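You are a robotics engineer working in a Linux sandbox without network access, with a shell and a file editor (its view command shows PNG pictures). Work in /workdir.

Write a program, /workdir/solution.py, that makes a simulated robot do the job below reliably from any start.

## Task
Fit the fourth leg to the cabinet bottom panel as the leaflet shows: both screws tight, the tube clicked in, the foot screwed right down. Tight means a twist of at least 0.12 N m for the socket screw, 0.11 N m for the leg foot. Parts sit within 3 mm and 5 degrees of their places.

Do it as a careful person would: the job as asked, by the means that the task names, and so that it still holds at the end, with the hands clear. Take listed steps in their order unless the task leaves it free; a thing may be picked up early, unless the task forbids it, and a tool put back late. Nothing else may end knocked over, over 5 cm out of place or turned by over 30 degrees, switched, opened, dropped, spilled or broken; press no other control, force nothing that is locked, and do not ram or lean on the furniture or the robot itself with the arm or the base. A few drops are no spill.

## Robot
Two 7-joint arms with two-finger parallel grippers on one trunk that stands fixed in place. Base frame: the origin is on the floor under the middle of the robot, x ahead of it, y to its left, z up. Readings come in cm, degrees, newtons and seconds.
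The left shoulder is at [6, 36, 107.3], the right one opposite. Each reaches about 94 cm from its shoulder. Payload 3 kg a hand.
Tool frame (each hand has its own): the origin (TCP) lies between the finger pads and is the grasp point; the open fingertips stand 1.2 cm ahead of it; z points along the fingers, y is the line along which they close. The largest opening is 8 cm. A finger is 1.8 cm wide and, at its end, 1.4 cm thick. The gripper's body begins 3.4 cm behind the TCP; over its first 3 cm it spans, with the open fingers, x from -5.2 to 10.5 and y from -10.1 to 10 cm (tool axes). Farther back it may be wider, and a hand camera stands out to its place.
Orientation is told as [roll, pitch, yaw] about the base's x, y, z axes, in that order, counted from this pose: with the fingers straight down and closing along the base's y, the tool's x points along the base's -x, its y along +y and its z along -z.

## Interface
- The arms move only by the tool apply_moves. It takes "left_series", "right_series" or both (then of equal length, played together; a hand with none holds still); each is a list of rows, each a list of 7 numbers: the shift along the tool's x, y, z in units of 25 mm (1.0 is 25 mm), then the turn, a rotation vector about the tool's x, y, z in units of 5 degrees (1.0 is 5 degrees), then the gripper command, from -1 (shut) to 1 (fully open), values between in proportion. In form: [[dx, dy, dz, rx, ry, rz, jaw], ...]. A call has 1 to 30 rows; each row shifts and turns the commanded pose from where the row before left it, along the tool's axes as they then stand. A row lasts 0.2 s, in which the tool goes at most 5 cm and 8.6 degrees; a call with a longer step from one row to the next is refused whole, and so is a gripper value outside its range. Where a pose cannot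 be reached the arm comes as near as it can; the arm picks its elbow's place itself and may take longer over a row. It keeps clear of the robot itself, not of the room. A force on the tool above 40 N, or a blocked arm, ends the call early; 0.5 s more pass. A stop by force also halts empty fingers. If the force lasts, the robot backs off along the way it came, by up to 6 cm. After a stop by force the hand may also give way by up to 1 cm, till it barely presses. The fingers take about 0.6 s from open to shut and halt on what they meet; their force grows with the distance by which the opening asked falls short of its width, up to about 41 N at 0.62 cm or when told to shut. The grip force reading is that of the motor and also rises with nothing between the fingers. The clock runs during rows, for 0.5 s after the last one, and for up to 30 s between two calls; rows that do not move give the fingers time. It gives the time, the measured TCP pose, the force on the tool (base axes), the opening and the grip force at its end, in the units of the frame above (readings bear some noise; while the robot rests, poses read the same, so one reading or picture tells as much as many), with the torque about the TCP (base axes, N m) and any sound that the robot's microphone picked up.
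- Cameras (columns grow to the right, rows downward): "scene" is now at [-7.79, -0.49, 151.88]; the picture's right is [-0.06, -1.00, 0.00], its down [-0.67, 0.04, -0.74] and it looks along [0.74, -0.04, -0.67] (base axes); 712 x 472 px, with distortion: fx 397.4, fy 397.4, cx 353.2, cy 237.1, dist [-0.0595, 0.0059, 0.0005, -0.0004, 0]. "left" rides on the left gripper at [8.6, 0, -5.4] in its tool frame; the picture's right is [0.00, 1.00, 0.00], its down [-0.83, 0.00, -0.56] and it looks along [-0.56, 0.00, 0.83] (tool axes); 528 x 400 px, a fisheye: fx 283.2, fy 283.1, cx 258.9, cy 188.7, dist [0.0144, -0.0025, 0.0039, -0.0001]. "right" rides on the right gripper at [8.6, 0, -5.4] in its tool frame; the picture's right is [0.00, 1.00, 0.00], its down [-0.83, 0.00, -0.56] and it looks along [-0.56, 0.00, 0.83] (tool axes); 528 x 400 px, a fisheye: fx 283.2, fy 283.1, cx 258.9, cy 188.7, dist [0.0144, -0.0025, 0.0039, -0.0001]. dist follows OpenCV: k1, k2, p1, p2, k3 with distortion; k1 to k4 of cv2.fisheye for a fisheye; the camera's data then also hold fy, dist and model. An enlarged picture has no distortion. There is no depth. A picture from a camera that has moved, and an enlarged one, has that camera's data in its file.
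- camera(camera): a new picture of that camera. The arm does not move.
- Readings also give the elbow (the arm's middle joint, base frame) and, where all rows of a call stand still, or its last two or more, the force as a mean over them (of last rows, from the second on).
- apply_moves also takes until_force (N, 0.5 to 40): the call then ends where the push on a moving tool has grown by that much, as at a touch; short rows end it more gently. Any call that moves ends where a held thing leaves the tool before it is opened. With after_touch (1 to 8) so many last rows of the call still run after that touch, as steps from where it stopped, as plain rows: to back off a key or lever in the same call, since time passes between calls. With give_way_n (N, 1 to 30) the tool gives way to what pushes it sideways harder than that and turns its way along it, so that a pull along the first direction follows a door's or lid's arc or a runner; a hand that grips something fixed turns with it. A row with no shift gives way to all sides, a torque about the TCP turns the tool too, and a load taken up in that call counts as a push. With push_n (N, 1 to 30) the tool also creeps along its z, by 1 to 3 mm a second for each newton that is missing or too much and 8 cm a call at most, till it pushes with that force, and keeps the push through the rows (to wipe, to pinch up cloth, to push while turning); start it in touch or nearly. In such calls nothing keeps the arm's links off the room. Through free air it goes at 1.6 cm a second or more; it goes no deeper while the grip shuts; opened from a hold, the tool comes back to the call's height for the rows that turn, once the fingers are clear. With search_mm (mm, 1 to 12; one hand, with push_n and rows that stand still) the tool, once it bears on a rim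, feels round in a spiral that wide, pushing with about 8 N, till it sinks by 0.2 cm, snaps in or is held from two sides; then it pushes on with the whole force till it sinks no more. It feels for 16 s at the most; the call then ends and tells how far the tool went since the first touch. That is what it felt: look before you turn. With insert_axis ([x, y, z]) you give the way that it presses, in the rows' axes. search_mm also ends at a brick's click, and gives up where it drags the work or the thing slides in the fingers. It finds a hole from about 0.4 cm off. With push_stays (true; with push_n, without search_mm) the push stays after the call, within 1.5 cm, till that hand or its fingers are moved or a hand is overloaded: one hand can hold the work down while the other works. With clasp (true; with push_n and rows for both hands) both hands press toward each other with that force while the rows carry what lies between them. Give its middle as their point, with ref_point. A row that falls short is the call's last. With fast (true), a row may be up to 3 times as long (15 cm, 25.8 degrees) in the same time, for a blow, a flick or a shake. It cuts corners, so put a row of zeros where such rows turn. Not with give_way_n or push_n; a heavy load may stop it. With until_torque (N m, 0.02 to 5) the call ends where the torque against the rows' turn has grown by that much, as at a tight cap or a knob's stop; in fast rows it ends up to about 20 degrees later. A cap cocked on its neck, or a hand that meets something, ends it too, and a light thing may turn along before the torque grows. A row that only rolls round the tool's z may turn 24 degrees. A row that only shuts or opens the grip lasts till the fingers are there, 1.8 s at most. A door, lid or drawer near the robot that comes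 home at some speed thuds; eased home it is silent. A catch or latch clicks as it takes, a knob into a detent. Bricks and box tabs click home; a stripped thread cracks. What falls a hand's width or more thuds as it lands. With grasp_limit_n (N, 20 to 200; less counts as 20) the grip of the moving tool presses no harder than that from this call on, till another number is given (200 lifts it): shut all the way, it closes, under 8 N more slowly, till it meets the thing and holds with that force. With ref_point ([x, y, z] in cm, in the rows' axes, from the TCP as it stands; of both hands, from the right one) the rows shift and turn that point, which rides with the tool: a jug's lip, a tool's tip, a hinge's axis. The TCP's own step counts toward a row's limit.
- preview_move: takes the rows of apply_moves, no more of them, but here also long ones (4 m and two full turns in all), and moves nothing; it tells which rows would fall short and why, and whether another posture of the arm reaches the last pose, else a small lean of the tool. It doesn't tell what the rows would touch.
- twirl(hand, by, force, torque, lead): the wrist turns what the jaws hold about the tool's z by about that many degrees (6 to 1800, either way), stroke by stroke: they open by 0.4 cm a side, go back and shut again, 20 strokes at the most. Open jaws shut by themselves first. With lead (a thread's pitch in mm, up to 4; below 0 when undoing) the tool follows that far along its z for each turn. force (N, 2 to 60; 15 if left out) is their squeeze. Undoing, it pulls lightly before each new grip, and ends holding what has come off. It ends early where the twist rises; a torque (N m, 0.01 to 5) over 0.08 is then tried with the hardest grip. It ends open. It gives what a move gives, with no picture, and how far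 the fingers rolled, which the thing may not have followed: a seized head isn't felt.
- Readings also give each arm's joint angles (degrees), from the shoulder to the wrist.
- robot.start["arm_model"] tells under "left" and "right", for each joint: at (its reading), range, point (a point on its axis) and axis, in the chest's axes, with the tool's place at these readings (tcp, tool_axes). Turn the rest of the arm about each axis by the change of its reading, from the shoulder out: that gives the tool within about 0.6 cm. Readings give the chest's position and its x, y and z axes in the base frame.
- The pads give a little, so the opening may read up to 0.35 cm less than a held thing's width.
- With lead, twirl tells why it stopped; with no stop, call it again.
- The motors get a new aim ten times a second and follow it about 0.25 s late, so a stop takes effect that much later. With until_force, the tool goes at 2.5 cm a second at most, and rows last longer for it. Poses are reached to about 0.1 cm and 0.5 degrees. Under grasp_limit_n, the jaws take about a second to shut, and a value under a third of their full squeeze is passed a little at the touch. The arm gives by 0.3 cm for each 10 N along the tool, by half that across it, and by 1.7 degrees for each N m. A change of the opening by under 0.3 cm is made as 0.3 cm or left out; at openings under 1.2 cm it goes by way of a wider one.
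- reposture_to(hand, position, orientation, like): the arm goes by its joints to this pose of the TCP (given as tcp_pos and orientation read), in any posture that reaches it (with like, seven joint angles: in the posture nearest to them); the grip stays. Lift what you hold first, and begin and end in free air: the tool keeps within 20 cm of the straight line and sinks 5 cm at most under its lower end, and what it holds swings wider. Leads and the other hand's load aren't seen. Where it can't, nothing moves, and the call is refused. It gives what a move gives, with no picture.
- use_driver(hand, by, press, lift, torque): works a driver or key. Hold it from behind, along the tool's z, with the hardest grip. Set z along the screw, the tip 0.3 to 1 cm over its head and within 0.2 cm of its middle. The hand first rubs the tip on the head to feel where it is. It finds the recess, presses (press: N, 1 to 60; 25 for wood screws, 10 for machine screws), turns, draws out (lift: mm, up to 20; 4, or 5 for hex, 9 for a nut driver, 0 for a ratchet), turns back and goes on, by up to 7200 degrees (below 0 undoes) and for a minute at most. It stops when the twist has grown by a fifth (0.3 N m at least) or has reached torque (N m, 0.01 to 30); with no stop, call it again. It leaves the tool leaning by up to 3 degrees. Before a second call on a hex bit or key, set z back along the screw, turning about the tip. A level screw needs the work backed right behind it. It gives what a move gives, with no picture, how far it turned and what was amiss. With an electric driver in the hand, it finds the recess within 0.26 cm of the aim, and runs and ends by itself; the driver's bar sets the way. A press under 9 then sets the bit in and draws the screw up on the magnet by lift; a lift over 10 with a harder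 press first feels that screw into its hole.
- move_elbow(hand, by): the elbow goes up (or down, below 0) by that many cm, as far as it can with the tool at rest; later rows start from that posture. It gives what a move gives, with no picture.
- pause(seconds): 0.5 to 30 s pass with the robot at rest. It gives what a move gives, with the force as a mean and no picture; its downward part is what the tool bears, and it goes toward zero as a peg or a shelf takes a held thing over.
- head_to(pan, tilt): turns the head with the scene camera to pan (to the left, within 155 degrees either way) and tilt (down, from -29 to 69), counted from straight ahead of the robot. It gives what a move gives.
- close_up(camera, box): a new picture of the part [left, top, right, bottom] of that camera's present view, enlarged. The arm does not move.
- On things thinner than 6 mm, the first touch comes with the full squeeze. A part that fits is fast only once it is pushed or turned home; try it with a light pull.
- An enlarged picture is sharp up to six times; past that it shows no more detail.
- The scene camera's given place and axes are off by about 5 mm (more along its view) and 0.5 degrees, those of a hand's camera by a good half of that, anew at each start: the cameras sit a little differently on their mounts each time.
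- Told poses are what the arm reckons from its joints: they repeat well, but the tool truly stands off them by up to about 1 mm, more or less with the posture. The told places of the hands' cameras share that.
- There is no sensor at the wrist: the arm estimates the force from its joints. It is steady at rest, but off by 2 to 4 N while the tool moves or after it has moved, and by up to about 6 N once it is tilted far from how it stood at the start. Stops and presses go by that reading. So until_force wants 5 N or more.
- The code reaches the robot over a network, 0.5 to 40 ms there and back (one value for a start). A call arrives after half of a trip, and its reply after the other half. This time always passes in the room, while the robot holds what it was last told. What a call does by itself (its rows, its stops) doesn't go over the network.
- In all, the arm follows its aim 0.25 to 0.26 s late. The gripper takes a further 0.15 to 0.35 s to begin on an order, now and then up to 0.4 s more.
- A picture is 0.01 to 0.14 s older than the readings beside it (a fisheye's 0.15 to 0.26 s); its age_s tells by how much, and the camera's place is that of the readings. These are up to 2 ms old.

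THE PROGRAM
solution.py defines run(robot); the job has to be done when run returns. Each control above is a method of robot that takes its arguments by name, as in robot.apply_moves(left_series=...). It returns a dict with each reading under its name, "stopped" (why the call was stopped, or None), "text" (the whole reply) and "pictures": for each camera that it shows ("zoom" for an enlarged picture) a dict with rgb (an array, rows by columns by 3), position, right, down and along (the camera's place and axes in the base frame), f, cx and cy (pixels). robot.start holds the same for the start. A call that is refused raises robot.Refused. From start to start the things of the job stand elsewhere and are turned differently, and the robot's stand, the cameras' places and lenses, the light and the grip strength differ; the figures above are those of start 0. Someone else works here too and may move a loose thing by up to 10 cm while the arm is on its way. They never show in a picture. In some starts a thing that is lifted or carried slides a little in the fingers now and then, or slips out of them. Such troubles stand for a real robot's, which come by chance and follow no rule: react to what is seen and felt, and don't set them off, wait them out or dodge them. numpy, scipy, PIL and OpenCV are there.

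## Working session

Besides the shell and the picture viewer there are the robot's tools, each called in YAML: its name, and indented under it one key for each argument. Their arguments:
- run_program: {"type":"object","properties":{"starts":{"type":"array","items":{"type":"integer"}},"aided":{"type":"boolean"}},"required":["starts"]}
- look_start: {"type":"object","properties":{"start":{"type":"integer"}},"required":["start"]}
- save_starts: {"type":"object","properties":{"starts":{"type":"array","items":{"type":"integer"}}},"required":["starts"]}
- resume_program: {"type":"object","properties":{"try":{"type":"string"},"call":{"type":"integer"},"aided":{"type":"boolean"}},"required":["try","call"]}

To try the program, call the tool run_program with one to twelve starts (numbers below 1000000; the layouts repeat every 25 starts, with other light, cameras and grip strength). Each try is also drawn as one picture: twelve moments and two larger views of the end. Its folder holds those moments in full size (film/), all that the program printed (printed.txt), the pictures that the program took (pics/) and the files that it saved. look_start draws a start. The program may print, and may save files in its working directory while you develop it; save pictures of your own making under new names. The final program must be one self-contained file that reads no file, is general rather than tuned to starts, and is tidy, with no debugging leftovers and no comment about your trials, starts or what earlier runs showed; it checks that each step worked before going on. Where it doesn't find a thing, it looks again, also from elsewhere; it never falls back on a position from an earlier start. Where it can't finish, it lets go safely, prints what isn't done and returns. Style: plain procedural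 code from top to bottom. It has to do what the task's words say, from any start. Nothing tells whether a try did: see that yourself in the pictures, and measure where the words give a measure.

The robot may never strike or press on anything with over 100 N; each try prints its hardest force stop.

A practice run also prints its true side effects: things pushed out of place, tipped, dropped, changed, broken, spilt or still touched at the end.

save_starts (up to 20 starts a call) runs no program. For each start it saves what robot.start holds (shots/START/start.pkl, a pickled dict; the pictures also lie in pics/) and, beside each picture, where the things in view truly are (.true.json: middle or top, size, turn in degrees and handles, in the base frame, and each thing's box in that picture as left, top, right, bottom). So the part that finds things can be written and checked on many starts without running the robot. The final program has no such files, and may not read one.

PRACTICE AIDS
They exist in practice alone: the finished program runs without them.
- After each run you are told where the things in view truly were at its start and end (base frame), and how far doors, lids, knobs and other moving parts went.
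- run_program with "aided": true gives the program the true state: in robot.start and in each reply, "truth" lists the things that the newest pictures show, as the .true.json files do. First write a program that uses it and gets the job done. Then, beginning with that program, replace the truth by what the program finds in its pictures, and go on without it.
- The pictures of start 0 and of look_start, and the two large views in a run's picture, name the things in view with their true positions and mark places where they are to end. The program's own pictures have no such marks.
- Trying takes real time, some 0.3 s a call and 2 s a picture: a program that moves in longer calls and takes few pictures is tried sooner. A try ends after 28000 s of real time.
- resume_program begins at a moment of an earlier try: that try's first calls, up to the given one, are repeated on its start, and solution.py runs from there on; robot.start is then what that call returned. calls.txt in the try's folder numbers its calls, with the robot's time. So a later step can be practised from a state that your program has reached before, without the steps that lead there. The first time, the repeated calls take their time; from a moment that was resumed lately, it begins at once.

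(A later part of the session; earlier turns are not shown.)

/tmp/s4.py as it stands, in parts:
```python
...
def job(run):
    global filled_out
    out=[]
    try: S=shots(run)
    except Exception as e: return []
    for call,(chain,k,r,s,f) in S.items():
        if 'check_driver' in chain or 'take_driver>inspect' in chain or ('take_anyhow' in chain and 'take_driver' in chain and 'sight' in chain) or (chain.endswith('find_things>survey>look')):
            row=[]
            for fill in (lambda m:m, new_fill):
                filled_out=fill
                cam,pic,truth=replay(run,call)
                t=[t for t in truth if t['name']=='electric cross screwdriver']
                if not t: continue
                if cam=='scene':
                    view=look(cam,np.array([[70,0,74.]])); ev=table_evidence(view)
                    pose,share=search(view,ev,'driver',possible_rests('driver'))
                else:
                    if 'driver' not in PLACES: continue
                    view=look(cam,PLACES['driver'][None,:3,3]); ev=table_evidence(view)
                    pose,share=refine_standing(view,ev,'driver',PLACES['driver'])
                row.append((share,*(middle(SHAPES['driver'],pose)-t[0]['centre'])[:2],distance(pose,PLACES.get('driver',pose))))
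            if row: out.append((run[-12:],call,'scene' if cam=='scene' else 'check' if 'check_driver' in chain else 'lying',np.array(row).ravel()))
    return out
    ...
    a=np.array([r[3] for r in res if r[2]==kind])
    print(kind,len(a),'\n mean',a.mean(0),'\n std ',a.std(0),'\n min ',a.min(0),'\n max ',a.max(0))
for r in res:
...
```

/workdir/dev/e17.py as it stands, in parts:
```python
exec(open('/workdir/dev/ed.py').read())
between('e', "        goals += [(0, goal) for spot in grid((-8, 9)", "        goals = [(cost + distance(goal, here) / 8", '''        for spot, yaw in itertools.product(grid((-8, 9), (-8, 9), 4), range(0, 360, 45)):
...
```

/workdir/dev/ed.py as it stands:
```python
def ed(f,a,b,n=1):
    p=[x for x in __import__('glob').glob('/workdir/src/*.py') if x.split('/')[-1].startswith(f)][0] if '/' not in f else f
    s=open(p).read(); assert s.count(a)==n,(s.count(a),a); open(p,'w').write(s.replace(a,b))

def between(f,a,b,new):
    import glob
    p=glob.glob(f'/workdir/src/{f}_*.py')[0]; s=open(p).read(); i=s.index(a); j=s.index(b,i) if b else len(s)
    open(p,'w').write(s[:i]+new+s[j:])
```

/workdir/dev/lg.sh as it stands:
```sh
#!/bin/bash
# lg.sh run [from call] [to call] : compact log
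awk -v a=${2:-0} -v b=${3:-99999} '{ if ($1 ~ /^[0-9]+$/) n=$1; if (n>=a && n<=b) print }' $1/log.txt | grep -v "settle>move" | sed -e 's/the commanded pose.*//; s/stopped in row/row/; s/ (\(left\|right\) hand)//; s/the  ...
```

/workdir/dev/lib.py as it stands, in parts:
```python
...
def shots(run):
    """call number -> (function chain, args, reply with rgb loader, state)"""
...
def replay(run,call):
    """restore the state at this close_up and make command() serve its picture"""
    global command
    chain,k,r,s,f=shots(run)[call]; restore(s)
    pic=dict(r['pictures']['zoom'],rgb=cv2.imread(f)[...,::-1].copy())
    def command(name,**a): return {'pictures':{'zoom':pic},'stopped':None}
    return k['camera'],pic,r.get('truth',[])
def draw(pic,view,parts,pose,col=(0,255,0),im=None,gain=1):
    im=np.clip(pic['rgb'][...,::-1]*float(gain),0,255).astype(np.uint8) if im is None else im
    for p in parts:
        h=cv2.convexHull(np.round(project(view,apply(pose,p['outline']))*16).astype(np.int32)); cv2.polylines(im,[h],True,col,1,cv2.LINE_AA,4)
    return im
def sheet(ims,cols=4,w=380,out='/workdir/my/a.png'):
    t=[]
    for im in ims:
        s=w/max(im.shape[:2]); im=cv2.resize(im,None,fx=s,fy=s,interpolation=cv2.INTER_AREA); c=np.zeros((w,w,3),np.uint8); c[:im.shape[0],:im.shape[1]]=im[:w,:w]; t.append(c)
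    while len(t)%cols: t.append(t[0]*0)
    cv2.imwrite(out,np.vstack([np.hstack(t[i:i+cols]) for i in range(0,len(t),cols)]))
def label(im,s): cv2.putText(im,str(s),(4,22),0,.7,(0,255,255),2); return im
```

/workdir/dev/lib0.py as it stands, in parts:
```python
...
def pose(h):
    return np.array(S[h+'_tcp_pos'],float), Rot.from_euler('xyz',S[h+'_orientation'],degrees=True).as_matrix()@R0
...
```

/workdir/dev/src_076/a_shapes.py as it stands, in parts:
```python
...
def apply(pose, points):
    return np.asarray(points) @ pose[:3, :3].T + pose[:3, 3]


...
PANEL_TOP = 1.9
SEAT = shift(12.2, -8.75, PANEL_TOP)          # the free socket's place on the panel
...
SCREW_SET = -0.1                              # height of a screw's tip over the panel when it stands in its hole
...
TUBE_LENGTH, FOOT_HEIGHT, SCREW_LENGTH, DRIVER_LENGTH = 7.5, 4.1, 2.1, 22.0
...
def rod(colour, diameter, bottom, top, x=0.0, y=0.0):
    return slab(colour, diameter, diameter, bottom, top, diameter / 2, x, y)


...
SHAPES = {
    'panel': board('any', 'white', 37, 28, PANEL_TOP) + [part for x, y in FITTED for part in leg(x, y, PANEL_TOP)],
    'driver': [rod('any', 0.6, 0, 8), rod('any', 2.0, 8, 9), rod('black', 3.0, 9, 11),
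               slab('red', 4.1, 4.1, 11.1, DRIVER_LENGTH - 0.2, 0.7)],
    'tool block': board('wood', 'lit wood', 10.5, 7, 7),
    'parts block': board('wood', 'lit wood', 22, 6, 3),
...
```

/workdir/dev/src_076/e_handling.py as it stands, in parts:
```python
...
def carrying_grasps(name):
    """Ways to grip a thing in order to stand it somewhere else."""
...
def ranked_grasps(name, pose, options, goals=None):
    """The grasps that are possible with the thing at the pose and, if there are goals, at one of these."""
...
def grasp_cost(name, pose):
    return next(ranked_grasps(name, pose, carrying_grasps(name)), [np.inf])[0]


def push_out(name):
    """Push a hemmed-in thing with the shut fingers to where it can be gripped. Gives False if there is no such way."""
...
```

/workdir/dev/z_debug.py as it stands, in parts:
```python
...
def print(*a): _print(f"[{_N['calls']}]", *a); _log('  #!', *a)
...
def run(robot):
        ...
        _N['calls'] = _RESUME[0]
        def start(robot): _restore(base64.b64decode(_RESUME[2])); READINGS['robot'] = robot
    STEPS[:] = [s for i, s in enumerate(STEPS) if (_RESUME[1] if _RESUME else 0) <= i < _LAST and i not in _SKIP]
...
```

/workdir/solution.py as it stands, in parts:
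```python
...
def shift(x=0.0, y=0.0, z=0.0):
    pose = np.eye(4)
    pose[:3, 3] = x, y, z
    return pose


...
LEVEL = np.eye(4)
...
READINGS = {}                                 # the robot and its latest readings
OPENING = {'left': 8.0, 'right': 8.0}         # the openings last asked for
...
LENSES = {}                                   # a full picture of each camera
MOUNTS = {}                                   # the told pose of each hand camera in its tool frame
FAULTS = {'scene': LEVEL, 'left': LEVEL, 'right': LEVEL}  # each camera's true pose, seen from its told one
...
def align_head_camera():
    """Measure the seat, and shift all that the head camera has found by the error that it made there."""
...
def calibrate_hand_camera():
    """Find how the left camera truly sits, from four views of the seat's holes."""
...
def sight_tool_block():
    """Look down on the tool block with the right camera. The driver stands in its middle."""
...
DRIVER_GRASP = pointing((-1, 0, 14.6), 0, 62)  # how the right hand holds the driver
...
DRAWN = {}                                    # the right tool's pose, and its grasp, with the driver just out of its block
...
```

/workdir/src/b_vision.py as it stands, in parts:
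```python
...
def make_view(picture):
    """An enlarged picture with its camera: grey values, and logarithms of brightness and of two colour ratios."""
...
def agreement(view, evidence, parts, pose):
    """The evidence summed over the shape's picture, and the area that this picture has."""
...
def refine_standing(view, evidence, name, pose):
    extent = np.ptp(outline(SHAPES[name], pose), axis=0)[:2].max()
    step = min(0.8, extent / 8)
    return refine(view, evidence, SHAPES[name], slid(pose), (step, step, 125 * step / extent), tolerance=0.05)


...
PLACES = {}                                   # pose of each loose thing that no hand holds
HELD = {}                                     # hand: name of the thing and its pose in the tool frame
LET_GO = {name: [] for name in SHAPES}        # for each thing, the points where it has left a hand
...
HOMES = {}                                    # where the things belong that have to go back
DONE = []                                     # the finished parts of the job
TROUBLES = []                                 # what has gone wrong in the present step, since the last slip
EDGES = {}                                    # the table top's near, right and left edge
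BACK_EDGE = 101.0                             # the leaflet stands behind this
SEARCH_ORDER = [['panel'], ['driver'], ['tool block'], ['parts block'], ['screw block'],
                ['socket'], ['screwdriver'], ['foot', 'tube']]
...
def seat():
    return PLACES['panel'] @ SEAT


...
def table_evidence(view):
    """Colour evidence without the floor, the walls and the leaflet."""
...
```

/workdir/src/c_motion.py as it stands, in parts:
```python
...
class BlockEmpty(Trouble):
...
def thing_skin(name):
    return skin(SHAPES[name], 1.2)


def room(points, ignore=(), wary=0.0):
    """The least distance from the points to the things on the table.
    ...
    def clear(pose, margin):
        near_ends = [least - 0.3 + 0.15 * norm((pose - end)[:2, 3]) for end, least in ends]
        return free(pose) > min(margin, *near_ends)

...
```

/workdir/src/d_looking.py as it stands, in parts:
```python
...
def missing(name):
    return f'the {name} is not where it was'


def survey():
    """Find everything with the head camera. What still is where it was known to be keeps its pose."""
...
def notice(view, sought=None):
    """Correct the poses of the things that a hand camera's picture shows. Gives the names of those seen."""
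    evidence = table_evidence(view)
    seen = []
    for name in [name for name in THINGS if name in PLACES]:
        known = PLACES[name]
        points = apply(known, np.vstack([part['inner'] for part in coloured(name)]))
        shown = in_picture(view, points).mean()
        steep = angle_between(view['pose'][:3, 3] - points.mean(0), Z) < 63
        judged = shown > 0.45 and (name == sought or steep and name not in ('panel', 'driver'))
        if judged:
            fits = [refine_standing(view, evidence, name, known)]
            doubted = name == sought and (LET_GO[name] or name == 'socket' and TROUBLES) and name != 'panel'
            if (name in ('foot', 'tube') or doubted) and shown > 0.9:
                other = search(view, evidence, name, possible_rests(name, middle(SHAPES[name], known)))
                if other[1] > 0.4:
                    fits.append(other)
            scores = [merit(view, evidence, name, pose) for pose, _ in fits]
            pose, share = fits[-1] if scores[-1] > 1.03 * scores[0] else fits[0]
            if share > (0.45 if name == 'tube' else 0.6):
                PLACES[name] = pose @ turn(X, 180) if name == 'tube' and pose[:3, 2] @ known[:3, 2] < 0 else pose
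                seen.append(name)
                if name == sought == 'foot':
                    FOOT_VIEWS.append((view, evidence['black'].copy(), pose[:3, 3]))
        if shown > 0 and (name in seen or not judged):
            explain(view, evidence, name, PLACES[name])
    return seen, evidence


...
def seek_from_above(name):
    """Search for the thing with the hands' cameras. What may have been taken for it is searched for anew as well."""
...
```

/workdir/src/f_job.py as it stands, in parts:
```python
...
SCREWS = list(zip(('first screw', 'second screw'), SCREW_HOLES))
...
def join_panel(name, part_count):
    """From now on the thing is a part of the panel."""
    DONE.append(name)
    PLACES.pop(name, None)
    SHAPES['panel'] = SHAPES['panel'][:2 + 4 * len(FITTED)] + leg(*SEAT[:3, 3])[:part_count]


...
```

```bash
cd /workdir; cat > /tmp/s5.py <<'E'
exec(open('/workdir/dev/lib.py').read())
def load(run,n):
    j=json.load(open(f'/workdir/runs/{run}/pics/{n:03d}_zoom.json')); j['rgb']=cv2.imread(f'/workdir/runs/{run}/pics/{n:03d}_zoom.png')[...,::-1].copy(); return j,make_view(j)
park=lambda h:None
def show(pic,view,n,crop=None):
    im=None
    for k,p in PLACES.items(): im=draw(pic,view,SHAPES[k],p,{'foot':(0,0,255),'tube':(255,0,255)}.get(k,(0,255,0)),im)
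    print(n,{k:(PLACES[k][:3,3],PLACES[k][:3,2]) for k in ('driver','foot','tube') if k in PLACES})
    return label(im[crop].copy() if crop else im,n)
ims=[]
run='076_start1019'
look=lambda *a:view
pic,view=load(run,7); survey()
PLACES.pop('panel'); PLACES.pop('driver'); PLACES.pop('screwdriver'); join_panel('socket',2); LET_GO['driver'].append(np.array([75,30,80.])); LET_GO['screwdriver'].append(np.array([75,30,80.]))
pic,view=load(run,276); survey(); ims.append(show(pic,view,276,np.s_[150:400,30:400]))
for n in (280,288):
    pic,view=load(run,n); print(refine_standing(view,table_evidence(view),'driver',PLACES['driver'])[1], notice(view,'driver')[0]); ims.append(show(pic,view,n))
print(grasp_cost('driver',PLACES['driver']) if 0 else '')
for o in (PLACES,EDGES): o.clear()
DONE.clear(); SHAPES['panel']=SHAPES['panel'][:14]
for v in LET_GO.values(): v.clear()
run='076_start1015'
pic,view=load(run,7); survey(); PLACES.pop('socket'); DONE.append('socket'); PLACES.pop('panel')
pic,view=load(run,328); survey()
go_to_any=lambda *a:None
for n in (333,348,363,393):
    keep=dict(PLACES)
    pic,view=load(run,n); seek_from_above('tube'); ims.append(show(pic,view,n))
    if n==333:
        pic,view=load(run,338); print(notice(view,'tube')[0]); ims.append(show(pic,view,338))
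    PLACES.update(keep)
sheet(ims,4,400)
E
python3 /tmp/s5.py
```

```text
276 {'driver': (array([70.01, 29.93, 77.95]), array([0.34, 0.94, 0.  ])), 'foot': (array([ 58.48, -27.49,  76.5 ]), array([ 0.94, -0.33,  0.  ])), 'tube': (array([ 80.42, -16.1 ,  75.7 ]), array([1.  , 0.07, 0.  ]))}
0.9020144892695351 ['driver']
280 {'driver': (array([70.91, 30.46, 77.95]), array([0.3 , 0.95, 0.  ])), 'foot': (array([ 58.48, -27.49,  76.5 ]), array([ 0.94, -0.33,  0.  ])), 'tube': (array([ 80.42, -16.1 ,  75.7 ]), array([1.  , 0.07, 0.  ]))}
0.9028803673912507 ['driver']
288 {'driver': (array([71.03, 30.38, 77.95]), array([0.29, 0.96, 0.  ])), 'foot': (array([ 58.48, -27.49,  76.5 ]), array([ 0.94, -0.33,  0.  ])), 'tube': (array([ 80.42, -16.1 ,  75.7 ]), array([1.  , 0.07, 0.  ]))}

333 {'driver': (array([ 87.08, -11.94,  74.6 ]), array([0., 0., 1.])), 'foot': (array([ 71.33, -19.27,  74.85]), array([ 0.67, -0.55,  0.5 ])), 'tube': (array([ 81.13, -16.55,  77.75]), array([0., 0., 1.]))}
['screw block', 'tube']
338 {'driver': (array([ 87.08, -11.94,  74.6 ]), array([0., 0., 1.])), 'foot': (array([ 71.33, -19.27,  74.85]), array([ 0.67, -0.55,  0.5 ])), 'tube': (array([ 81.28, -16.03,  77.75]), array([0., 0., 1.]))}
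348 {'driver': (array([ 87.08, -11.94,  74.6 ]), array([0., 0., 1.])), 'foot': (array([ 71.3 , -19.3 ,  74.85]), array([ 0.68, -0.54,  0.5 ])), 'tube': (array([ 81.08, -16.56,  77.75]), array([0., 0., 1.]))}
363 {'driver': (array([ 87.08, -11.94,  74.6 ]), array([0., 0., 1.])), 'foot': (array([ 71.29, -19.29,  74.85]), array([ 0.68, -0.54,  0.5 ])), 'tube': (array([ 81.08, -16.58,  77.75]), array([0., 0., 1.]))}
393 {'driver': (array([ 87.08, -11.94,  74.6 ]), array([0., 0., 1.])), 'foot': (array([ 71.34, -19.27,  74.85]), array([ 0.67, -0.55,  0.5 ])), 'tube': (array([ 78.89, -24.73,  77.75]), array([0., 0., 1.]))}
```

View /workdir/my/a.png

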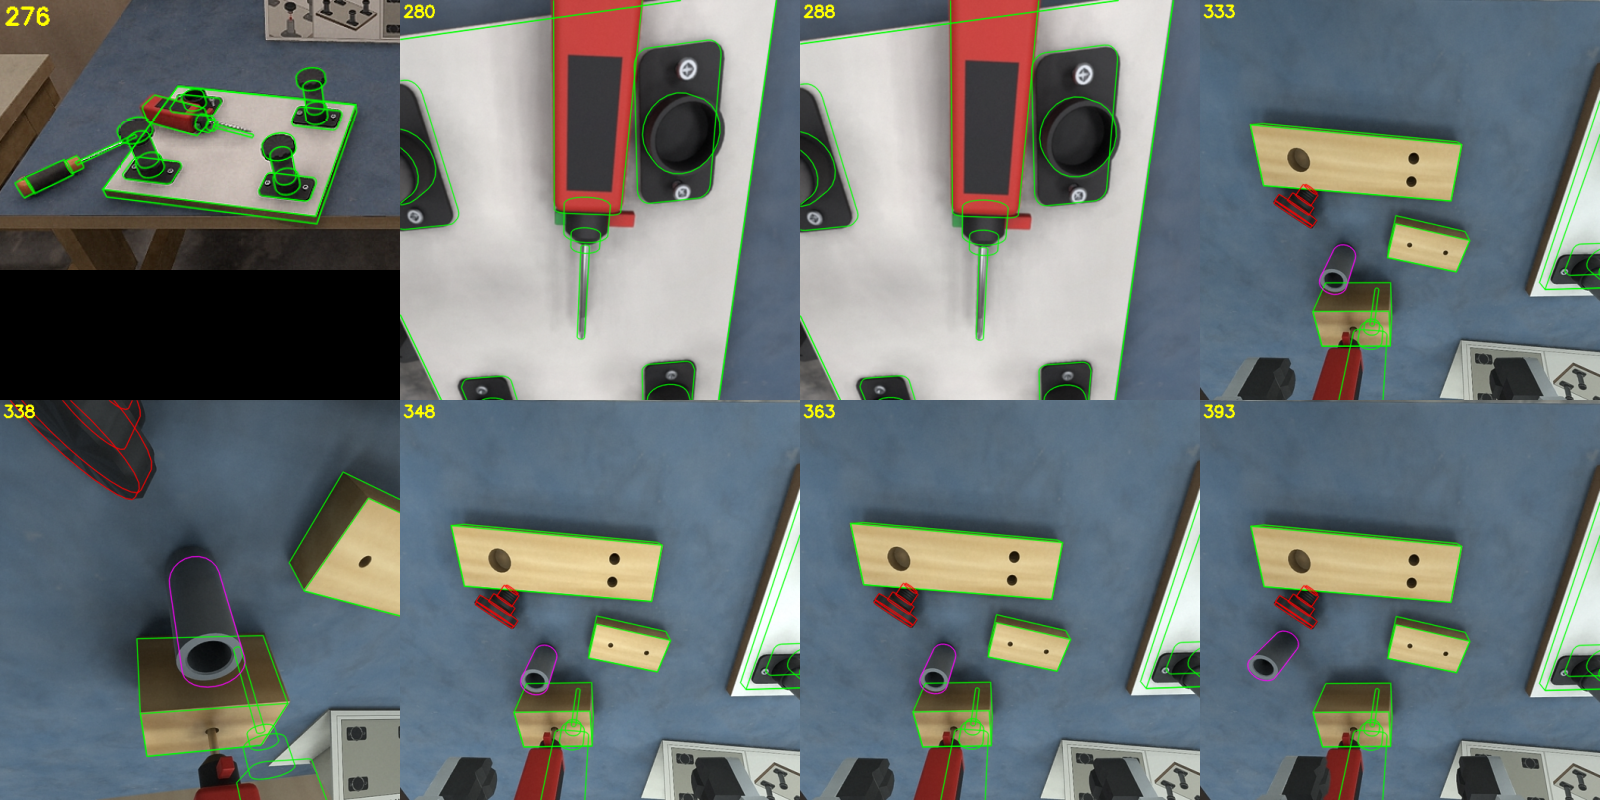

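```bash
cd /workdir; grep close_up runs/075_start251/log.txt | awk '{print $3}' | sort | uniq -c | head -30; sed -i "s/chain.endswith('find_things>survey>look')/('find_things>survey' in chain)/; s/Pool(8)/Pool(2)/; s/    print(kind,len(a),/    if len(a): print(kind,len(a),/" /tmp/s4.py; time python3 /tmp/s4.py
```

```text
      4 calibrate_hand_camera>sight_holes>look
      1 click_tube>fetch_tube>face_tube>look
      2 click_tube>fetch_tube>face_tube>sight>look
      2 click_tube>fetch_tube>take_anyhow>take>sight>look
      1 click_tube>measure_load>show_load>look
      1 click_tube>sight_seat>look
      1 drive_screws>fetch_driver>measure_load>show_load>look
      1 drive_screws>fetch_driver>take_driver>draw_driver>sight_tool_block>sight>look
      1 drive_screws>fetch_driver>take_driver>draw_driver>take>check_driver>sight>look
      2 drive_screws>measure_load>show_load>look
      2 drive_screws>sight_seat>look
      1 find_things>align_head_camera>sight_holes>look
      1 find_things>survey>look
      1 put_back>carry>lift>take>sight>look
      8 recover>survey>look
      1 return_driver>measure_load>show_load>look
      4 return_driver>take_driver>inspect>sight>look
      2 return_driver>take_driver>take_anyhow>lay_out>carry>lift>take>sight>look
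      1 return_driver>take_driver>take_anyhow>take>sight>look
      2 seat_socket>fetch>take>sight>look
      1 seat_socket>measure_load>show_load>look
      1 seat_socket>sight_seat>sight_holes>look
      1 set_foot>fetch_foot>fetch>carry>lift>take>sight>look
      1 set_foot>fetch_foot>fetch>take>sight>look
      1 set_foot>fetch_foot>inspect>sight>look
      1 set_foot>measure_load>show_load>look
      1 set_foot>sight_seat>look
      4 set_screws>put_screw>measure_load>show_load>look
      5 set_screws>put_screw>sight_seat>look
      6 set_screws>put_screw>stand_fallen_screw>find_fallen_screw>look
check 27 
 mean [ 0.71  0.69 -0.03  0.6   0.71  0.69 -0.03  0.6 ] 
 std  [0.03 0.36 0.22 0.38 0.03 0.36 0.22 0.38] 
 min  [ 0.64  0.03 -0.47  0.02  0.64  0.03 -0.47  0.02] 
 max  [0.78 1.44 0.63 1.61 0.78 1.44 0.63 1.61]
lying 24 
 mean [ 0.89 -0.14 -4.03  1.62  0.96 -0.16 -4.06  1.68] 
 std  [0.69 4.32 3.8  4.12 0.66 4.32 3.8  4.12] 
 min  [  0.    -3.42 -18.58   0.     0.    -3.73 -18.58   0.  ] 
 max  [ 3.99 19.72  4.63 20.99  3.99 19.72  4.63 20.99]
('075_start251', 558, 'lying', array([ 0.93, -1.8 , -3.82,  2.64,  0.93, -1.8 , -3.82,  2.64]))
('075_start251', 572, 'lying', array([ 0.8 , -2.35, -3.81,  1.03,  0.84, -2.36, -3.98,  1.16]))
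('075_start251', 576, 'lying', array([ 0.91, -2.15, -3.65,  0.51,  0.91, -2.15, -3.65,  0.51]))
('075_start251', 592, 'lying', array([ 0.84, -0.21, -4.59,  3.41,  0.85, -0.15, -4.8 ,  3.63]))
('075_start251', 607, 'lying', array([ 0.9 , -0.21, -4.28,  2.09,  0.9 , -0.21, -4.28,  2.09]))
('075_start251', 611, 'lying', array([ 0.9 , -0.29, -4.22,  0.09,  0.9 , -0.29, -4.22,  0.09]))
('075_start251', 628, 'lying', array([ 0.92, -0.03,  4.63,  0.25,  0.92, -0.03,  4.63,  0.25]))
('042_start138', 351, 'lying', array([ 0.46,  0.83, -4.34,  0.58,  0.77,  0.83, -4.32,  0.54]))
('042_start138', 358, 'lying', array([ 0.46,  0.58, -4.34,  1.06,  0.77,  0.66, -4.27,  1.24]))
('042_start138', 365, 'lying', array([ 0.45,  1.04, -4.27,  0.37,  0.77,  0.67, -4.25,  1.19]))
('042_start138', 372, 'lying', array([ 0.46,  0.64, -4.4 ,  1.39,  0.77,  0.74, -4.34,  1.16]))
('042_start142', 200, 'lying', array([  3.99,  19.72, -18.58,  20.99,   3.99,  19.72, -18.58,  20.99]))
('042_start142', 208, 'lying', array([ 0.86, -3.23, -2.68,  0.06,  0.86, -3.23, -2.68,  0.06]))
('042_start142', 212, 'lying', array([ 0.9 , -3.42, -2.71,  0.17,  0.9 , -3.73, -2.94,  0.55]))
('042_start142', 230, 'lying', array([ 0.89, -3.29,  3.33,  0.34,  0.89, -3.29,  3.33,  0.34]))
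('042_start144', 239, 'lying', array([ 0.9 , -1.09, -4.29,  0.7 ,  0.9 , -1.09, -4.29,  0.7 ]))
('042_start144', 245, 'lying', array([ 0.  , -1.09, -4.29,  0.  ,  0.  , -1.09, -4.29,  0.  ]))
('042_start144', 272, 'lying', array([ 0.9 , -1.1 , -4.36,  0.68,  0.9 , -1.1 , -4.36,  0.68]))
('042_start144', 287, 'lying', array([ 0.91, -1.11, -4.38,  0.75,  0.91, -1.11, -4.38,  0.75]))
('042_start144', 302, 'lying', array([ 0.9 , -1.14, -4.36,  0.66,  0.9 , -1.14, -4.36,  0.66]))
('042_start144', 306, 'lying', array([ 0.9 , -1.11, -4.38,  0.05,  0.9 , -1.11, -4.38,  0.05]))
('042_start144', 321, 'lying', array([ 0.9 , -1.16, -4.4 ,  0.7 ,  0.9 , -1.16, -4.4 ,  0.7 ]))
('042_start144', 344, 'lying', array([ 0.65, -0.71, -4.33,  0.1 ,  0.81, -0.74, -4.36,  0.09]))
('042_start144', 359, 'lying', array([ 0.65, -0.73, -4.33,  0.34,  0.81, -0.74, -4.4 ,  0.28]))
real	0m11.045s
user	0m20.712s
sys	0m0.787s
```

```bash
cd /workdir; cat > /tmp/s6.py <<'E'
exec(open('/workdir/dev/lib.py').read())
from multiprocessing import Pool
import collections
def job(run):
    out=[]
    try: S=shots(run)
    except Exception as e: return []
    for call,(chain,k,r,s,f) in S.items():
        name=None
        if 'check_driver' in chain: name='driver'
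        elif 'sight_tool_block' in chain: name='tool block'
        elif 'sight_screw>' in chain: name='screw block'
        elif 'seat_socket' in chain and 'take>sight>' in chain: name='socket'
        elif 'click_tube' in chain and ('take>sight>' in chain or 'face_tube>sight' in chain): name='tube'
        elif 'set_foot' in chain and ('take>sight>' in chain or 'inspect>sight' in chain): name='foot'
        if not name: continue
        try:
            cam,pic,truth=replay(run,call)
            if name not in PLACES: continue
            view=look(cam,PLACES[name][None,:3,3]); ev=table_evidence(view)
            seen,_=notice(view,name)
            share=np.divide(*agreement(view,table_evidence(view),SHAPES[name],PLACES[name]))
            out.append((name,round(share,2),name in seen,run[14:],call,f))
        except Exception as e: print(run,call,repr(e))
    return out
runs=sorted(glob.glob('/workdir/runs/07[045]_*')+glob.glob('/workdir/runs/06[6-9]_*'))
print(len(runs))
with Pool(2) as p: res=sum(p.map(job,runs,1),[])
pickle.dump(res,open('/tmp/s6.pkl','wb'))
for name in sorted({r[0] for r in res}):
    a=sorted([r for r in res if r[0]==name],key=lambda r:r[1])
    print(name,len(a),np.percentile([r[1] for r in a],(5,25,50,90)),[r[1:5] for r in a[:7]])
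E
time timeout 500 python3 /tmp/s6.py
```

```text
54
driver 50 [0.66 0.69 0.71 0.75] [(np.float64(0.63), True, '067_start220', 151), (np.float64(0.65), True, '075_start250', 186), (np.float64(0.66), True, '069_start227', 282), (np.float64(0.67), True, '075_start254', 166), (np.float64(0.68), True, '067_start1002', 169), (np.float64(0.68), True, '067_start214', 274), (np.float64(0.68), True, '068_start227', 179)]
foot 191 [0.88 0.95 0.97 0.99] [(np.float64(0.83), True, '067_start219', 455), (np.float64(0.83), True, '074_start236', 333), (np.float64(0.84), True, '074_start240', 344), (np.float64(0.86), True, '068_start224', 369), (np.float64(0.87), True, '067_start215', 452), (np.float64(0.87), True, '067_start219', 368), (np.float64(0.87), True, '067_start219', 376)]
screw block 150 [0.89 0.9  0.91 0.94] [(np.float64(0.88), True, '066_start1001', 81), (np.float64(0.88), True, '067_start215', 131), (np.float64(0.88), True, '068_start232', 70), (np.float64(0.88), True, '068_start233', 81), (np.float64(0.88), True, '075_start257', 73), (np.float64(0.89), True, '067_start215', 106), (np.float64(0.89), True, '067_start216', 116)]
socket 63 [0.88 0.89 0.9  0.93] [(np.float64(0.87), True, '075_start256', 31), (np.float64(0.88), True, '067_start212', 31), (np.float64(0.88), True, '067_start217', 31), (np.float64(0.88), True, '067_start218', 31), (np.float64(0.88), True, '067_start222', 31), (np.float64(0.88), True, '068_start231', 31), (np.float64(0.88), True, '068_start232', 31)]
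tool block 50 [0.67 0.7  0.72 0.75] [(np.float64(0.66), True, '070_start234', 187), (np.float64(0.67), True, '067_start219', 186), (np.float64(0.67), True, '068_start233', 155), (np.float64(0.67), True, '069_start234', 187), (np.float64(0.68), True, '068_start224', 166), (np.float64(0.68), True, '074_start238', 168), (np.float64(0.69), True, '067_start221', 147)]
tube 145 [0.59 0.72 0.78 0.91] [(np.float64(0.49), True, '068_start229', 345), (np.float64(0.55), True, '074_start240', 294), (np.float64(0.56), True, '067_start215', 401), (np.float64(0.57), True, '074_start240', 300), (np.float64(0.58), True, '067_start215', 407), (np.float64(0.58), True, '068_start229', 393), (np.float64(0.58), True, '068_start229', 408)]
real	3m48.360s
user	7m16.042s
sys	0m9.778s
```

```bash
cd /workdir; cat > /tmp/e2.py <<'E'
exec(open('/workdir/dev/ed.py').read())
ed('d', '''            if share > (0.45 if name == 'tube' else 0.6):
''', '''            # Some things fit their shapes less well, and so does one that was missed before but is found there again.
            if share > (0.45 if name in ('tube', 'driver', 'tool block') else 0.6) - 0.07 * TROUBLES.count(missing(name)):
''')
E
python3 /tmp/e2.py
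cat > /tmp/s7.py <<'E'
exec(open('/workdir/dev/lib.py').read())
def load(run,n):
    j=json.load(open(f'/workdir/runs/{run}/pics/{n:03d}_zoom.json')); j['rgb']=cv2.imread(f'/workdir/runs/{run}/pics/{n:03d}_zoom.png')[...,::-1].copy(); return j,make_view(j)
S=shots('075/251'); call=[c for c in S if 'recover>survey' in S[c][0]][-1]; replay('075/251',call)
for o in (PLACES,EDGES,HELD,HOMES,DONE): o.clear()
for v in LET_GO.values(): v.clear()
SHAPES['panel']=SHAPES['panel'][:14]
park=lambda h:None
run='076_start1019'
look=lambda *a:view
pic,view=load(run,7); survey()
PLACES.pop('panel'); PLACES.pop('driver'); PLACES.pop('screwdriver'); join_panel('socket',2); LET_GO['driver'].append(np.array([75,30,80.])); LET_GO['screwdriver'].append(np.array([75,30,80.]))
for _,hole in SCREWS: SHAPES['panel'].append(rod('any', 1.1, PANEL_TOP, PANEL_TOP + SCREW_SET + SCREW_LENGTH, *apply(SEAT, hole)[:2]))
pic,view=load(run,276); survey()
pic,view=load(run,280); notice(view,'driver')
print('room',room(apply(PLACES['driver'], thing_skin('driver')), ['driver']))
for c,(h,g) in itertools.islice(ranked_grasps('driver',PLACES['driver'],carrying_grasps('driver')),5): print(round(c,1),h,(PLACES['driver']@g)[:3,3],(PLACES['driver']@g)[:3,2], g[:3,3])
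def travel(hand,pose,**k): print('travel',hand,pose[:3,3],pose[:3,2],[p[:3,3] for p in k.get('then',[])]); return True
set_opening=lambda *a,**k:None; move=lambda *a,**k:None
print(PLACES['driver'][:3,3],seat()[:3,3]); print(push_out('driver'))
E
time python3 /tmp/s7.py
```

```text
room 1.0000092975914754e-09
25.7 left [76.43 47.33 78.79] [-0.18  0.59 -0.79] [-0.84 -0.18 17.75]
25.9 left [76.38 47.32 78.79] [-0.08  0.61 -0.79] [-0.84 -0.13 17.72]
26.4 left [76.38 47.28 78.75] [-0.09  0.7  -0.71] [-0.8  -0.15 17.68]
28.6 left [76.48 47.35 78.79] [-0.28  0.55 -0.79] [-0.84 -0.22 17.78]
28.7 left [76.28 48.02 78.71] [ 0.1  -0.78 -0.62] [-0.76  0.17 18.36]
[70.91 30.46 77.95] [80.52 43.51 75.9 ]
travel left [74.95 34.94 82.9 ] [ 0.  0. -1.] [array([74.95, 34.94, 77.9 ]), array([74.95, 36.44, 77.9 ]), array([74.95, 38.94, 77.9 ])]
True
real	0m7.709s
user	0m8.052s
sys	0m0.097s
```

```bash
cd /workdir; cat dev/build.py; grep -n close_up runs/076_start1019/calls.txt | sed -n 26,29p; sed -n 222,245p runs/076_start1019/calls.txt; cat runs/076_start1019/pics/000_left.json; cat runs/076_start1019/pics/002_scene.json; sed -n 1,75p src/c_motion.py
```

```text
"""build.py [last step count] [state pickle]  -> solution.py with harness;  build.py final -> clean"""
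import sys,glob,base64,re,os
src=''.join(open(f).read() for f in sorted(glob.glob('/workdir/src/[a-f]_*.py')))
a=sys.argv[1:]
if a!=['final']:
    res=None
    if len(a)>1: c,i=map(int,re.findall(r'\d+',os.path.basename(a[1]))); res=(c,i,base64.b64encode(open(a[1],'rb').read()).decode())
    src+=open('/workdir/dev/z_debug.py').read()+f"_LAST = {a[0] if a else 99}\n_RESUME = {res!r}\n"
compile(src,'s','exec'); open('/workdir/solution.py','w').write(src)
212:212 257.4 s close_up
216:216 261.0 s close_up
242:242 298.4 s close_up
246:246 302.2 s close_up
222 267.2 s apply_moves
223 269.2 s apply_moves
224 269.3 s preview_move
225 272.0 s apply_moves
226 272.7 s apply_moves
227 273.5 s apply_moves
228 273.5 s preview_move
229 276.9 s apply_moves
230 277.6 s apply_moves
231 280.1 s apply_moves
232 282.0 s apply_moves
233 283.1 s apply_moves
234 284.5 s apply_moves
235 284.5 s preview_move
236 288.4 s apply_moves
237 292.8 s reposture_to
238 293.1 s preview_move
239 296.0 s apply_moves
240 296.0 s preview_move
241 298.4 s apply_moves
242 298.4 s close_up
243 298.8 s preview_move
244 301.2 s apply_moves
245 302.2 s pause
{"position": [52.96, 31.54, 113.84], "right": [-0.0004, 1.0, -0.0002], "down": [0.8265, 0.0004, 0.5629], "along": [0.5629, -0.0001, -0.8265], "f": 283.2, "cx": 258.9, "cy": 188.7, "fy": 283.1, "dist": [0.0144, -0.0025, 0.0039, -0.0001], "model": "fisheye", "age_s": 0.236}{"position": [-7.78, 0.01, 151.9], "right": [0.0005, -1.0, 0.0], "down": [-0.669, -0.0003, -0.7433], "along": [0.7433, 0.0004, -0.669], "f": 343.7, "cx": 353.2, "cy": 237.1, "fy": 343.6, "dist": [-0.0595, 0.0059, 0.0005, -0.0004, 0], "model": "radial", "age_s": 0.081}# ---------------------------------------------------------------- moving

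class Trouble(Exception):
    """A step did not go as it should."""


class Slip(Trouble):
    """The load has left the hand."""


class BlockEmpty(Trouble):
    """No screw stands in the screw block."""


DOWN = turn(Y, 180)                           # the tool with its fingers straight down
SIDE = {'left': 1, 'right': -1}
OTHER = {'left': 'right', 'right': 'left'}
SHOULDER = {hand: np.array([6, 36 * side, 107.3]) for hand, side in SIDE.items()}
FINGERTIP = 1.25                              # how far the fingertips stand ahead of the tool's origin
REACH = 71.0                                  # from the shoulder to the wrist, with the elbow still bent
HAND_BODY = [slab('any', 4.2, 20.4, -7, -3.4), slab('any', 6.4, 20.4, -11, -7), rod('any', 9.6, -24, -11),
             slab('any', 2.3, 3.6, -8, -4.5, x=-4.15), slab('any', 7.6, 3.2, -8.2, -4.9, x=7.4)]
READINGS = {}                                 # the robot and its latest readings
OPENING = {'left': 8.0, 'right': 8.0}         # the openings last asked for
CATCH = []                                    # what has been heard of the tube: a snap as it goes in, a pop as it comes out


def command(name, **arguments):
    robot = READINGS['robot']
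    try:
        reply = getattr(robot, name)(**arguments)
    except robot.Refused as refusal:
        raise Trouble(f'{name} was refused: {refusal}')
    READINGS.update(reply)
    CATCH.extend(sound for sound in reply.get('heard', '').split(', ') if sound in ('snap', 'pop'))
    return reply


def tube_clicked():
    return CATCH[-1:] == ['snap']


def tool(hand):
    pose = shift(*READINGS[f'{hand}_tcp_pos'])
    pose[:3, :3] = Rotation.from_euler('xyz', READINGS[f'{hand}_orientation'], degrees=True).as_matrix()
    return pose @ DOWN


def width(hand):
    return READINGS[f'{hand}_grip_width']


def pointing(position, yaw=0.0, lean=0.0, roll=0.0):
    """A tool pose. With a lean above zero the camera's side goes down; a roll lowers one finger."""
    return shift(*position) @ turn(Z, yaw) @ turn(X, roll) @ turn(Y, -lean) @ DOWN


def fingers(opening):
    return [slab('any', length, thick, bottom, top, y=side * (opening + thick) / 2) for side in (-1, 1)
            for length, thick, bottom, top in ((1.3, 1.45, 0.8, FINGERTIP), (1.8, 1.45, -0.7, 0.8),
                                               (2.0, 2.0, -2, -0.7), (2.2, 2.6, -3.4, -2))]


@functools.lru_cache(None)
def hand_skin(opening):
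    return skin(fingers(opening) + HAND_BODY)


@functools.lru_cache(None)
def thing_skin(name):
    return skin(SHAPES[name], 1.2)


def room(points, ignore=(), wary=0.0):
    """The least distance from the points to the things on the table.
```

```bash
cd /workdir; cat > /tmp/s8.py <<'E'
exec(open('/workdir/dev/lib.py').read())
run='076_start1019'
def load(n,cam):
    j=json.load(open(f'/workdir/runs/{run}/pics/{n:03d}_zoom.json')); j['rgb']=cv2.imread(f'/workdir/runs/{run}/pics/{n:03d}_zoom.png')[...,::-1].copy(); v=make_view(j); v['pose']=v['pose']@FAULTS[cam]; return v
S=shots('075/251'); call=[c for c in S if 'recover>survey' in S[c][0]][-1]; replay('075/251',call); s=pickle.loads(S[call][3])
for o in (PLACES,EDGES,HELD,HOMES,DONE,DRAWN): o.clear()
for c,f in (('left','000_left'),('right','000_right'),('scene','002_scene')):
    LENSES[c]=dict(json.load(open(f'/workdir/runs/{run}/pics/{f}.json')),rgb=cv2.imread(f'/workdir/runs/{run}/pics/{f}.png')); FAULTS[c]=LEVEL
for v in LET_GO.values(): v.clear()
SHAPES['panel']=SHAPES['panel'][:14]
park=go=go_to_any=lambda *a:None
seq=iter([7,13,276,55,59,64,68,276,206]); look=lambda cam,*a:load(next(seq),cam)
survey(); align_head_camera(); homes=dict(PLACES)
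LET_GO['driver'].append(np.array([75,30,80.])); LET_GO['screwdriver'].append(np.array([75,30,80.]))
DONE.append('socket')
for k in ('panel','driver','screwdriver','socket'): PLACES.pop(k)
survey(); calibrate_hand_camera(); print(FAULTS['left'][:3,3])
DONE.clear(); join_panel('socket',2)
for n,hole in SCREWS: DONE.append(n); SHAPES['panel'].append(rod('any', 1.1, PANEL_TOP, PANEL_TOP + SCREW_SET + SCREW_LENGTH, *apply(SEAT, hole)[:2]))
survey(); d=PLACES.pop('driver'); sight_tool_block.__globals__['sight']=lambda h,n:print(notice(look(h),n)[0]); sight_tool_block()
HOMES.update(driver=PLACES['driver'],panel=homes['panel'],screwdriver=homes['screwdriver'])
DRAWN.update(tool=shift(z=9)@PLACES['driver']@DRIVER_GRASP,grasp=DRIVER_GRASP); PLACES['driver']=d
print({k:v[:3,3] for k,v in PLACES.items()},HOMES['driver'][:3,3])
for k in 'PLACES HELD HOMES DONE EDGES FAULTS MOUNTS OPENING DRAWN LET_GO'.split(): s[k]=globals()[k]
s['FOOT']=dict(turn=0.,doubt=0.); s['CATCH']=[]; s['OPENING']={'left':8.,'right':8.}
s['LENSES']={c:{k:(v.shape if k=='rgb' else v) for k,v in l.items()} for c,l in LENSES.items()}; s['panel']=SHAPES['panel'][14:]; s['READINGS']={}
os.makedirs('/tmp/st',exist_ok=True); pickle.dump(s,open('/tmp/st/state_241_6.pkl','wb'))
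E
python3 /tmp/s8.py && python3 dev/build.py 8 /tmp/st/state_241_6.pkl && sed -i "s/_restore(base64.b64decode(_RESUME\[2\])); READINGS\['robot'\] = robot/_restore(base64.b64decode(_RESUME[2])); READINGS.update(robot.start, robot=robot); command('pause', seconds=0.5)/" solution.py && grep -c "READINGS.update(robot.start, robot=robot); command" solution.py
```

```text
[0.13 0.06 0.15]
[]
{'tool block': array([ 90.02, -14.2 ,  74.  ]), 'parts block': array([ 69.53, -17.23,  74.  ]), 'screw block': array([78.42, -5.7 , 74.  ]), 'foot': array([ 58.75, -27.57,  76.5 ]), 'tube': array([ 80.69, -16.18,  75.7 ]), 'panel': array([70.36, 32.43, 74.  ]), 'screwdriver': array([62.7 , 63.95, 75.45]), 'driver': array([70.51, 29.84, 77.95])} [ 90.02 -14.2   74.6 ]
1
```

```bash
cd /workdir; sed -i 's/68,276,206\]/68,276,243]/' /tmp/s8.py; python3 /tmp/s8.py && python3 dev/build.py 8 /tmp/st/state_241_6.pkl && sed -i "s/_restore(base64.b64decode(_RESUME\[2\])); READINGS\['robot'\] = robot/_restore(base64.b64decode(_RESUME[2])); READINGS.update(robot.start, robot=robot); command('pause', seconds=0.5)/" solution.py
```

```text
[0.13 0.06 0.15]
['tool block', 'screw block', 'tube']
{'tool block': array([ 89.93, -13.72,  74.  ]), 'parts block': array([ 69.53, -17.23,  74.  ]), 'screw block': array([77.15, -4.26, 74.  ]), 'foot': array([ 58.75, -27.57,  76.5 ]), 'tube': array([ 80.25, -15.75,  75.7 ]), 'panel': array([70.36, 32.43, 74.  ]), 'screwdriver': array([62.7 , 63.95, 75.45]), 'driver': array([70.51, 29.84, 77.95])} [ 89.93 -13.72  74.6 ]
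```

resume_program:
  try: "076_start1019"
  call: 241
  aided: true

```text
start 1019: the program ran to its end; ended at 611 s after 189 calls; force stops 0; side effects: none; picture: runs/077_start1019/film.png
truly, at the start (base frame, cm): cabinet bottom panel middle [83.3, 22.7, 80.1], turned 81.0 degrees; leg socket middle [69.0, -11.0, 77.8], turned -90.0 degrees; socket screw middle [78.2, -3.1, 77.2], turned 83.0 degrees; socket screw middle [77.6, -8.0, 77.2], turned 83.0 degrees; leg tube middle [79.9, -16.0, 75.7], turned -30.0 degrees; leg foot middle [61.0, -28.4, 76.0], turned -122.0 degrees; cross screwdriver middle [62.3, 36.3, 75.5], turned -92.0 degrees; electric cross screwdriver middle [89.4, -14.0, 89.9], turned -90.0 degrees; leg parts block middle [69.0, -17.0, 75.5], turned -90.0 degrees; way bar (green end pushed in: it drives in; red: o middle [88.9, -14.0, 84.8], slid to 0.5 (shut -0.5, open 0.5); electric cross screwdriver shaft middle [89.5, -14.0, 79.5], turned to 0.0 degrees (shut 0.0, open 360.0); screw block middle [77.9, -5.6, 75.5], turned -97.0 degrees; tool block middle [89.5, -14.0, 77.5], turned -90.0 degrees
truly, at the end (base frame, cm): cabinet bottom panel middle [70.6, 33.0, 80.1], turned 81.0 degrees; leg socket middle [81.3, 43.5, 76.7], turned -97.0 degrees; socket screw middle [81.8, 46.7, 75.7], turned 143.0 degrees; socket screw middle [80.8, 40.2, 75.7], turned -84.0 degrees; leg tube middle [79.9, -16.0, 75.7], turned -30.0 degrees; leg foot middle [61.0, -28.4, 76.0], turned -122.0 degrees; cross screwdriver middle [66.3, 60.1, 75.5], turned -45.0 degrees
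truly, parts that move: way bar (green end pushed in: it drives in; red: o slides from -5 (shut) to 5 (open) mm: 5 at the start, 5 to 5 on the way, 5 at the end; electric cross screwdriver shaft turns from 0 (shut) to 360 (open) degrees: 0 at the start, -4838.5 to 0 on the way, -4838.5 at the end
[257] Trouble: the left hand did not get hold of the driver
[285] Trouble: the driver does not keep its place
[308] Trouble: the left hand did not get hold of the driver
[430] The leg is fitted.
```

```bash
cd /workdir; W=175 dev/lg.sh runs/077_start1019 241 345 | grep -v "outline share\|look close_up" | cut -c1-190 | head -120
```

```text
244 t303 inspect>go_to_any>travel L [74.18 40.22 96.06] [ 0 0 -105] F[-1 0 1] w7.95 j[ 21 -13 58 -101]
 # seen driver err [-1.34 -4. -0.05] tilt 90.0/90 yaw -50.1
248 t308 lift>take>travel L [76.82 43.62 83.62] [ 0 38 -82] F[0 2 1] w7.95 j[ -1 -41 65 -58]
 # seen driver err [-1.35 -4.13 -0.05] tilt 90.0/90 yaw -50.0
252 t312 lift>take>travel L [76.77 43.48 83.46] [ 0 38 -82] F[0 1 0] w7.95 j[ -1 -41 66 -57]
254 t314 take>grip>move L [76.37 46.89 79.13] [ 0 37 -82] F[-1 -2 6] w7.95 j[ -2 -42 60 -57]
255 t316 take>grip>set_opening L [76.32 46.93 79.13] [ 0 37 -82] F[-3 -1 6] w4.76 j[ -2 -42 59 -57]
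256 t318 take>grip>set_opening L [76.3 46.91 79.12] [ 1 37 -82] F[0 1 2] w8.0 j[ -2 -42 59 -57]
257 t319 take>grip>move L [76.7 44.33 82.28] [ 0 39 -82] F[ 0 0 -1] w8.0 j[ -2 -42 65 -57]
 #! Trouble: the left hand did not get hold of the driver
258 t320 recover>move L [76.68 44.29 87.33] [ 0 39 -82] F[ 0 0 -2] w8.0 j[ -2 -41 68 -59]
260 t324 survey>park>travel L [ 40.07 55.06 104.04] [ 0 0 -82] F[-1 -1 2] w8.0 j[ -12 -6 56 -107]
 # after []
263 t328 inspect>go_to_any>travel L [75.56 39.98 95.91] [ 0 0 -75] F[-1 -1 0] w8.0 j[ 0 0 58 -78]
 # seen driver err [-0.19 -4.29 -0.05] tilt 90.0/90 yaw 10.2
267 t334 lift>take>travel L [76.29 49.67 84.48] [ 0 -15 -92] F[-1 -1 2] w8.0 j[ 8 10 56 -112]
 # seen driver err [-0.18 -4.47 -0.05] tilt 90.0/90 yaw 10.6
271 t338 lift>take>travel L [77.79 43.82 83.53] [ 0 38 -67] F[ 1 -1 -2] w8.0 j[-17 -20 77 -57]
 # seen driver err [-0.24 -4.33 -0.05] tilt 90.0/90 yaw 10.4
275 t342 lift>take>travel L [76.19 49.74 84.47] [ 0 -15 -91] F[ 0 -1 1] w8.0 j[ 9 9 56 -111]
 # seen driver err [-0.22 -4.55 -0.05] tilt 90.0/90 yaw 10.5
279 t347 lift>take>travel L [77.79 43.81 83.43] [ 0 38 -67] F[ 0 -1 0] w8.0 j[-15 -21 77 -57]
 # seen driver err [-0.23 -4.36 -0.05] tilt 90.0/90 yaw 10.5
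283 t351 lift>take>travel L [76.17 49.63 84.62] [ 0 -15 -92] F[2 0 2] w8.0 j[ 9 10 56 -112]
 # seen driver err [-0.23 -4.54 -0.05] tilt 90.0/90 yaw 10.5
 #! Trouble: the driver does not keep its place
286 t354 recover>move L [76.13 49.68 89.45] [ 0 -15 -92] F[ 1 -2 0] w8.0 j[ 9 9 60 -111]
288 t357 survey>park>travel L [ 40.01 54.9 104.05] [ 0 0 -92] F[1 2 1] w8.0 j[ 1 0 56 -121]
 # after []
291 t360 inspect>go_to_any>travel L [76.05 40.45 95.86] [ 0 0 -90] F[-1 0 2] w8.0 j[ 11 -7 60 -89]
 # seen driver err [-0.26 -4.23 -0.05] tilt 90.0/90 yaw 10.4
295 t365 lift>take>travel L [76.17 49.9 84.47] [ 0 -15 -92] F[ 1 -2 0] w8.0 j[ 16 3 56 -108]
 # seen driver err [-0.21 -4.5 -0.05] tilt 90.0/90 yaw 10.6
299 t370 lift>take>travel L [77.76 43.81 83.61] [ 0 38 -66] F[0 0 0] w8.0 j[-10 -26 78 -55]
 # seen driver err [-0.27 -4.33 -0.05] tilt 90.0/90 yaw 10.0
303 t372 lift>take>travel L [77.76 44.02 83.52] [ 0 38 -67] F[ 0 0 -2] w8.0 j[-10 -26 77 -55]
305 t375 take>grip>move L [76.49 47.13 79.12] [ 0 37 -68] F[ 0 -4 4] w8.0 j[-10 -28 70 -54]
306 t376 take>grip>set_opening L [76.32 47.18 79.14] [ 0 38 -68] F[-7 -4 6] w5.16 j[-10 -28 69 -55]
307 t378 take>grip>set_opening L [76.36 47.22 79.08] [ 0 38 -68] F[ 0 0 -1] w7.95 j[-10 -28 69 -54]
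308 t379 take>grip>move L [77.5 44.69 82.44] [ 0 38 -66] F[0 0 0] w7.95 j[-10 -26 77 -54]
 #! Trouble: the left hand did not get hold of the driver
309 t381 recover>move L [77.54 44.75 87.42] [ 0 38 -66] F[ 0 0 -3] w7.95 j[-10 -26 80 -56]
311 t384 survey>park>travel L [ 39.83 54.99 103.73] [ 0 0 -66] F[1 0 1] w7.95 j[-19 -10 56 -87]
 # after []
314 t387 inspect>go_to_any>travel L [76.18 40.45 96.08] [ 0 0 -60] F[-1 0 1] w7.95 j[ -8 5 60 -66]
 # seen driver err [ 0.51 -4.31 -0.05] tilt 90.0/90 yaw -7.0
318 t393 lift>take>travel L [76. 51.5 83.89] [ 0 -30 -85] F[0 0 0] w7.95 j[ 9 25 62 -118]
 # seen driver err [ 0.4 -4.61 -0.05] tilt 90.0/90 yaw -6.4
322 t396 lift>take>travel L [75.63 51.26 83.85] [ 0 -30 -84] F[ 0 -2 1] w7.95 j[ 9 26 62 -118]
324 t399 take>grip>move L [75.93 48.26 78.62] [ 0 -30 -85] F[0 0 1] w7.95 j[ 8 27 57 -119]
325 t401 take>grip>set_opening L [75.91 48.24 78.59] [ 0 -30 -85] F[ 0 -2 1] w4.18 j[ 8 27 57 -119]
326 t402 take>lift_off>move L [75.91 48.28 82.53] [ 0 -30 -85] F[ 1 -1 -4] w4.18 j[ 8 27 59 -118]
328 t406 set_down>go_over>travel L [62.29 5.66 78.87] [ 0 -30 0] F[ 0 -1 -2] w4.18 j[-27 27 -4 18]
329 t409 carry>set_down>move L [62.2 5.85 76.74] [ 0 -30 0] F[ 0 0 -2] w4.18 j[-26 28 -6 18] |stopped: row 8: TOUCH; 
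330 t410 set_down>release>set_opening L [62.2 5.84 76.76] [ 0 -30 0] F[-1 0 0] w8.0 j[-26 28 -6 18]
331 t411 set_down>release>move L [59.12 5.89 81.9 ] [ 0 -30 0] F[0 0 0] w8.0 j[-33 28 -3 19]
333 t416 take>park>travel L [ 40.11 55.04 103.99] [0 0 0] F[ 1 0 -1] w8.0 j[-142 22 60 -47]
334 t421 take>park>reposture reposture_to L [ 40.04 55. 104.03] [0 0 0] F[0 0 1] w8.0 j[-31 -17 58 -15]
336 t425 take_anyhow>take>travel R [63.17 5.88 82.27] [ 0 28 -180] F[ 0 0 -1] w8.0 j[ 24 -71 32 -90]
 # seen driver err [ 4.19 -0.26 -0.05] tilt 90.0/90 yaw -2.9
 # seen screw block err [-0.22 -0.24 0. ] tilt 0.0/0 yaw -0.3
340 t427 take_anyhow>take>travel R [62.93 5.69 82.31] [ 0 28 180] F[ 1 -1 -1] w8.0 j[ 24 -71 32 -90]
342 t430 take>grip>move R [65.71 5.64 76.98] [ 0 28 -180] F[ 0 -1 0] w8.0 j[ 21 -73 30 -91]
343 t432 take>grip>set_opening R [65.7 5.62 76.98] [ 0 28 -180] F[-1 0 0] w4.18 j[ 21 -73 30 -90]
344 t433 take>lift_off>move R [65.74 5.56 80.98] [ 0 28 -180] F[ 1 0 -5] w4.18 j[ 23 -70 32 -93]
```

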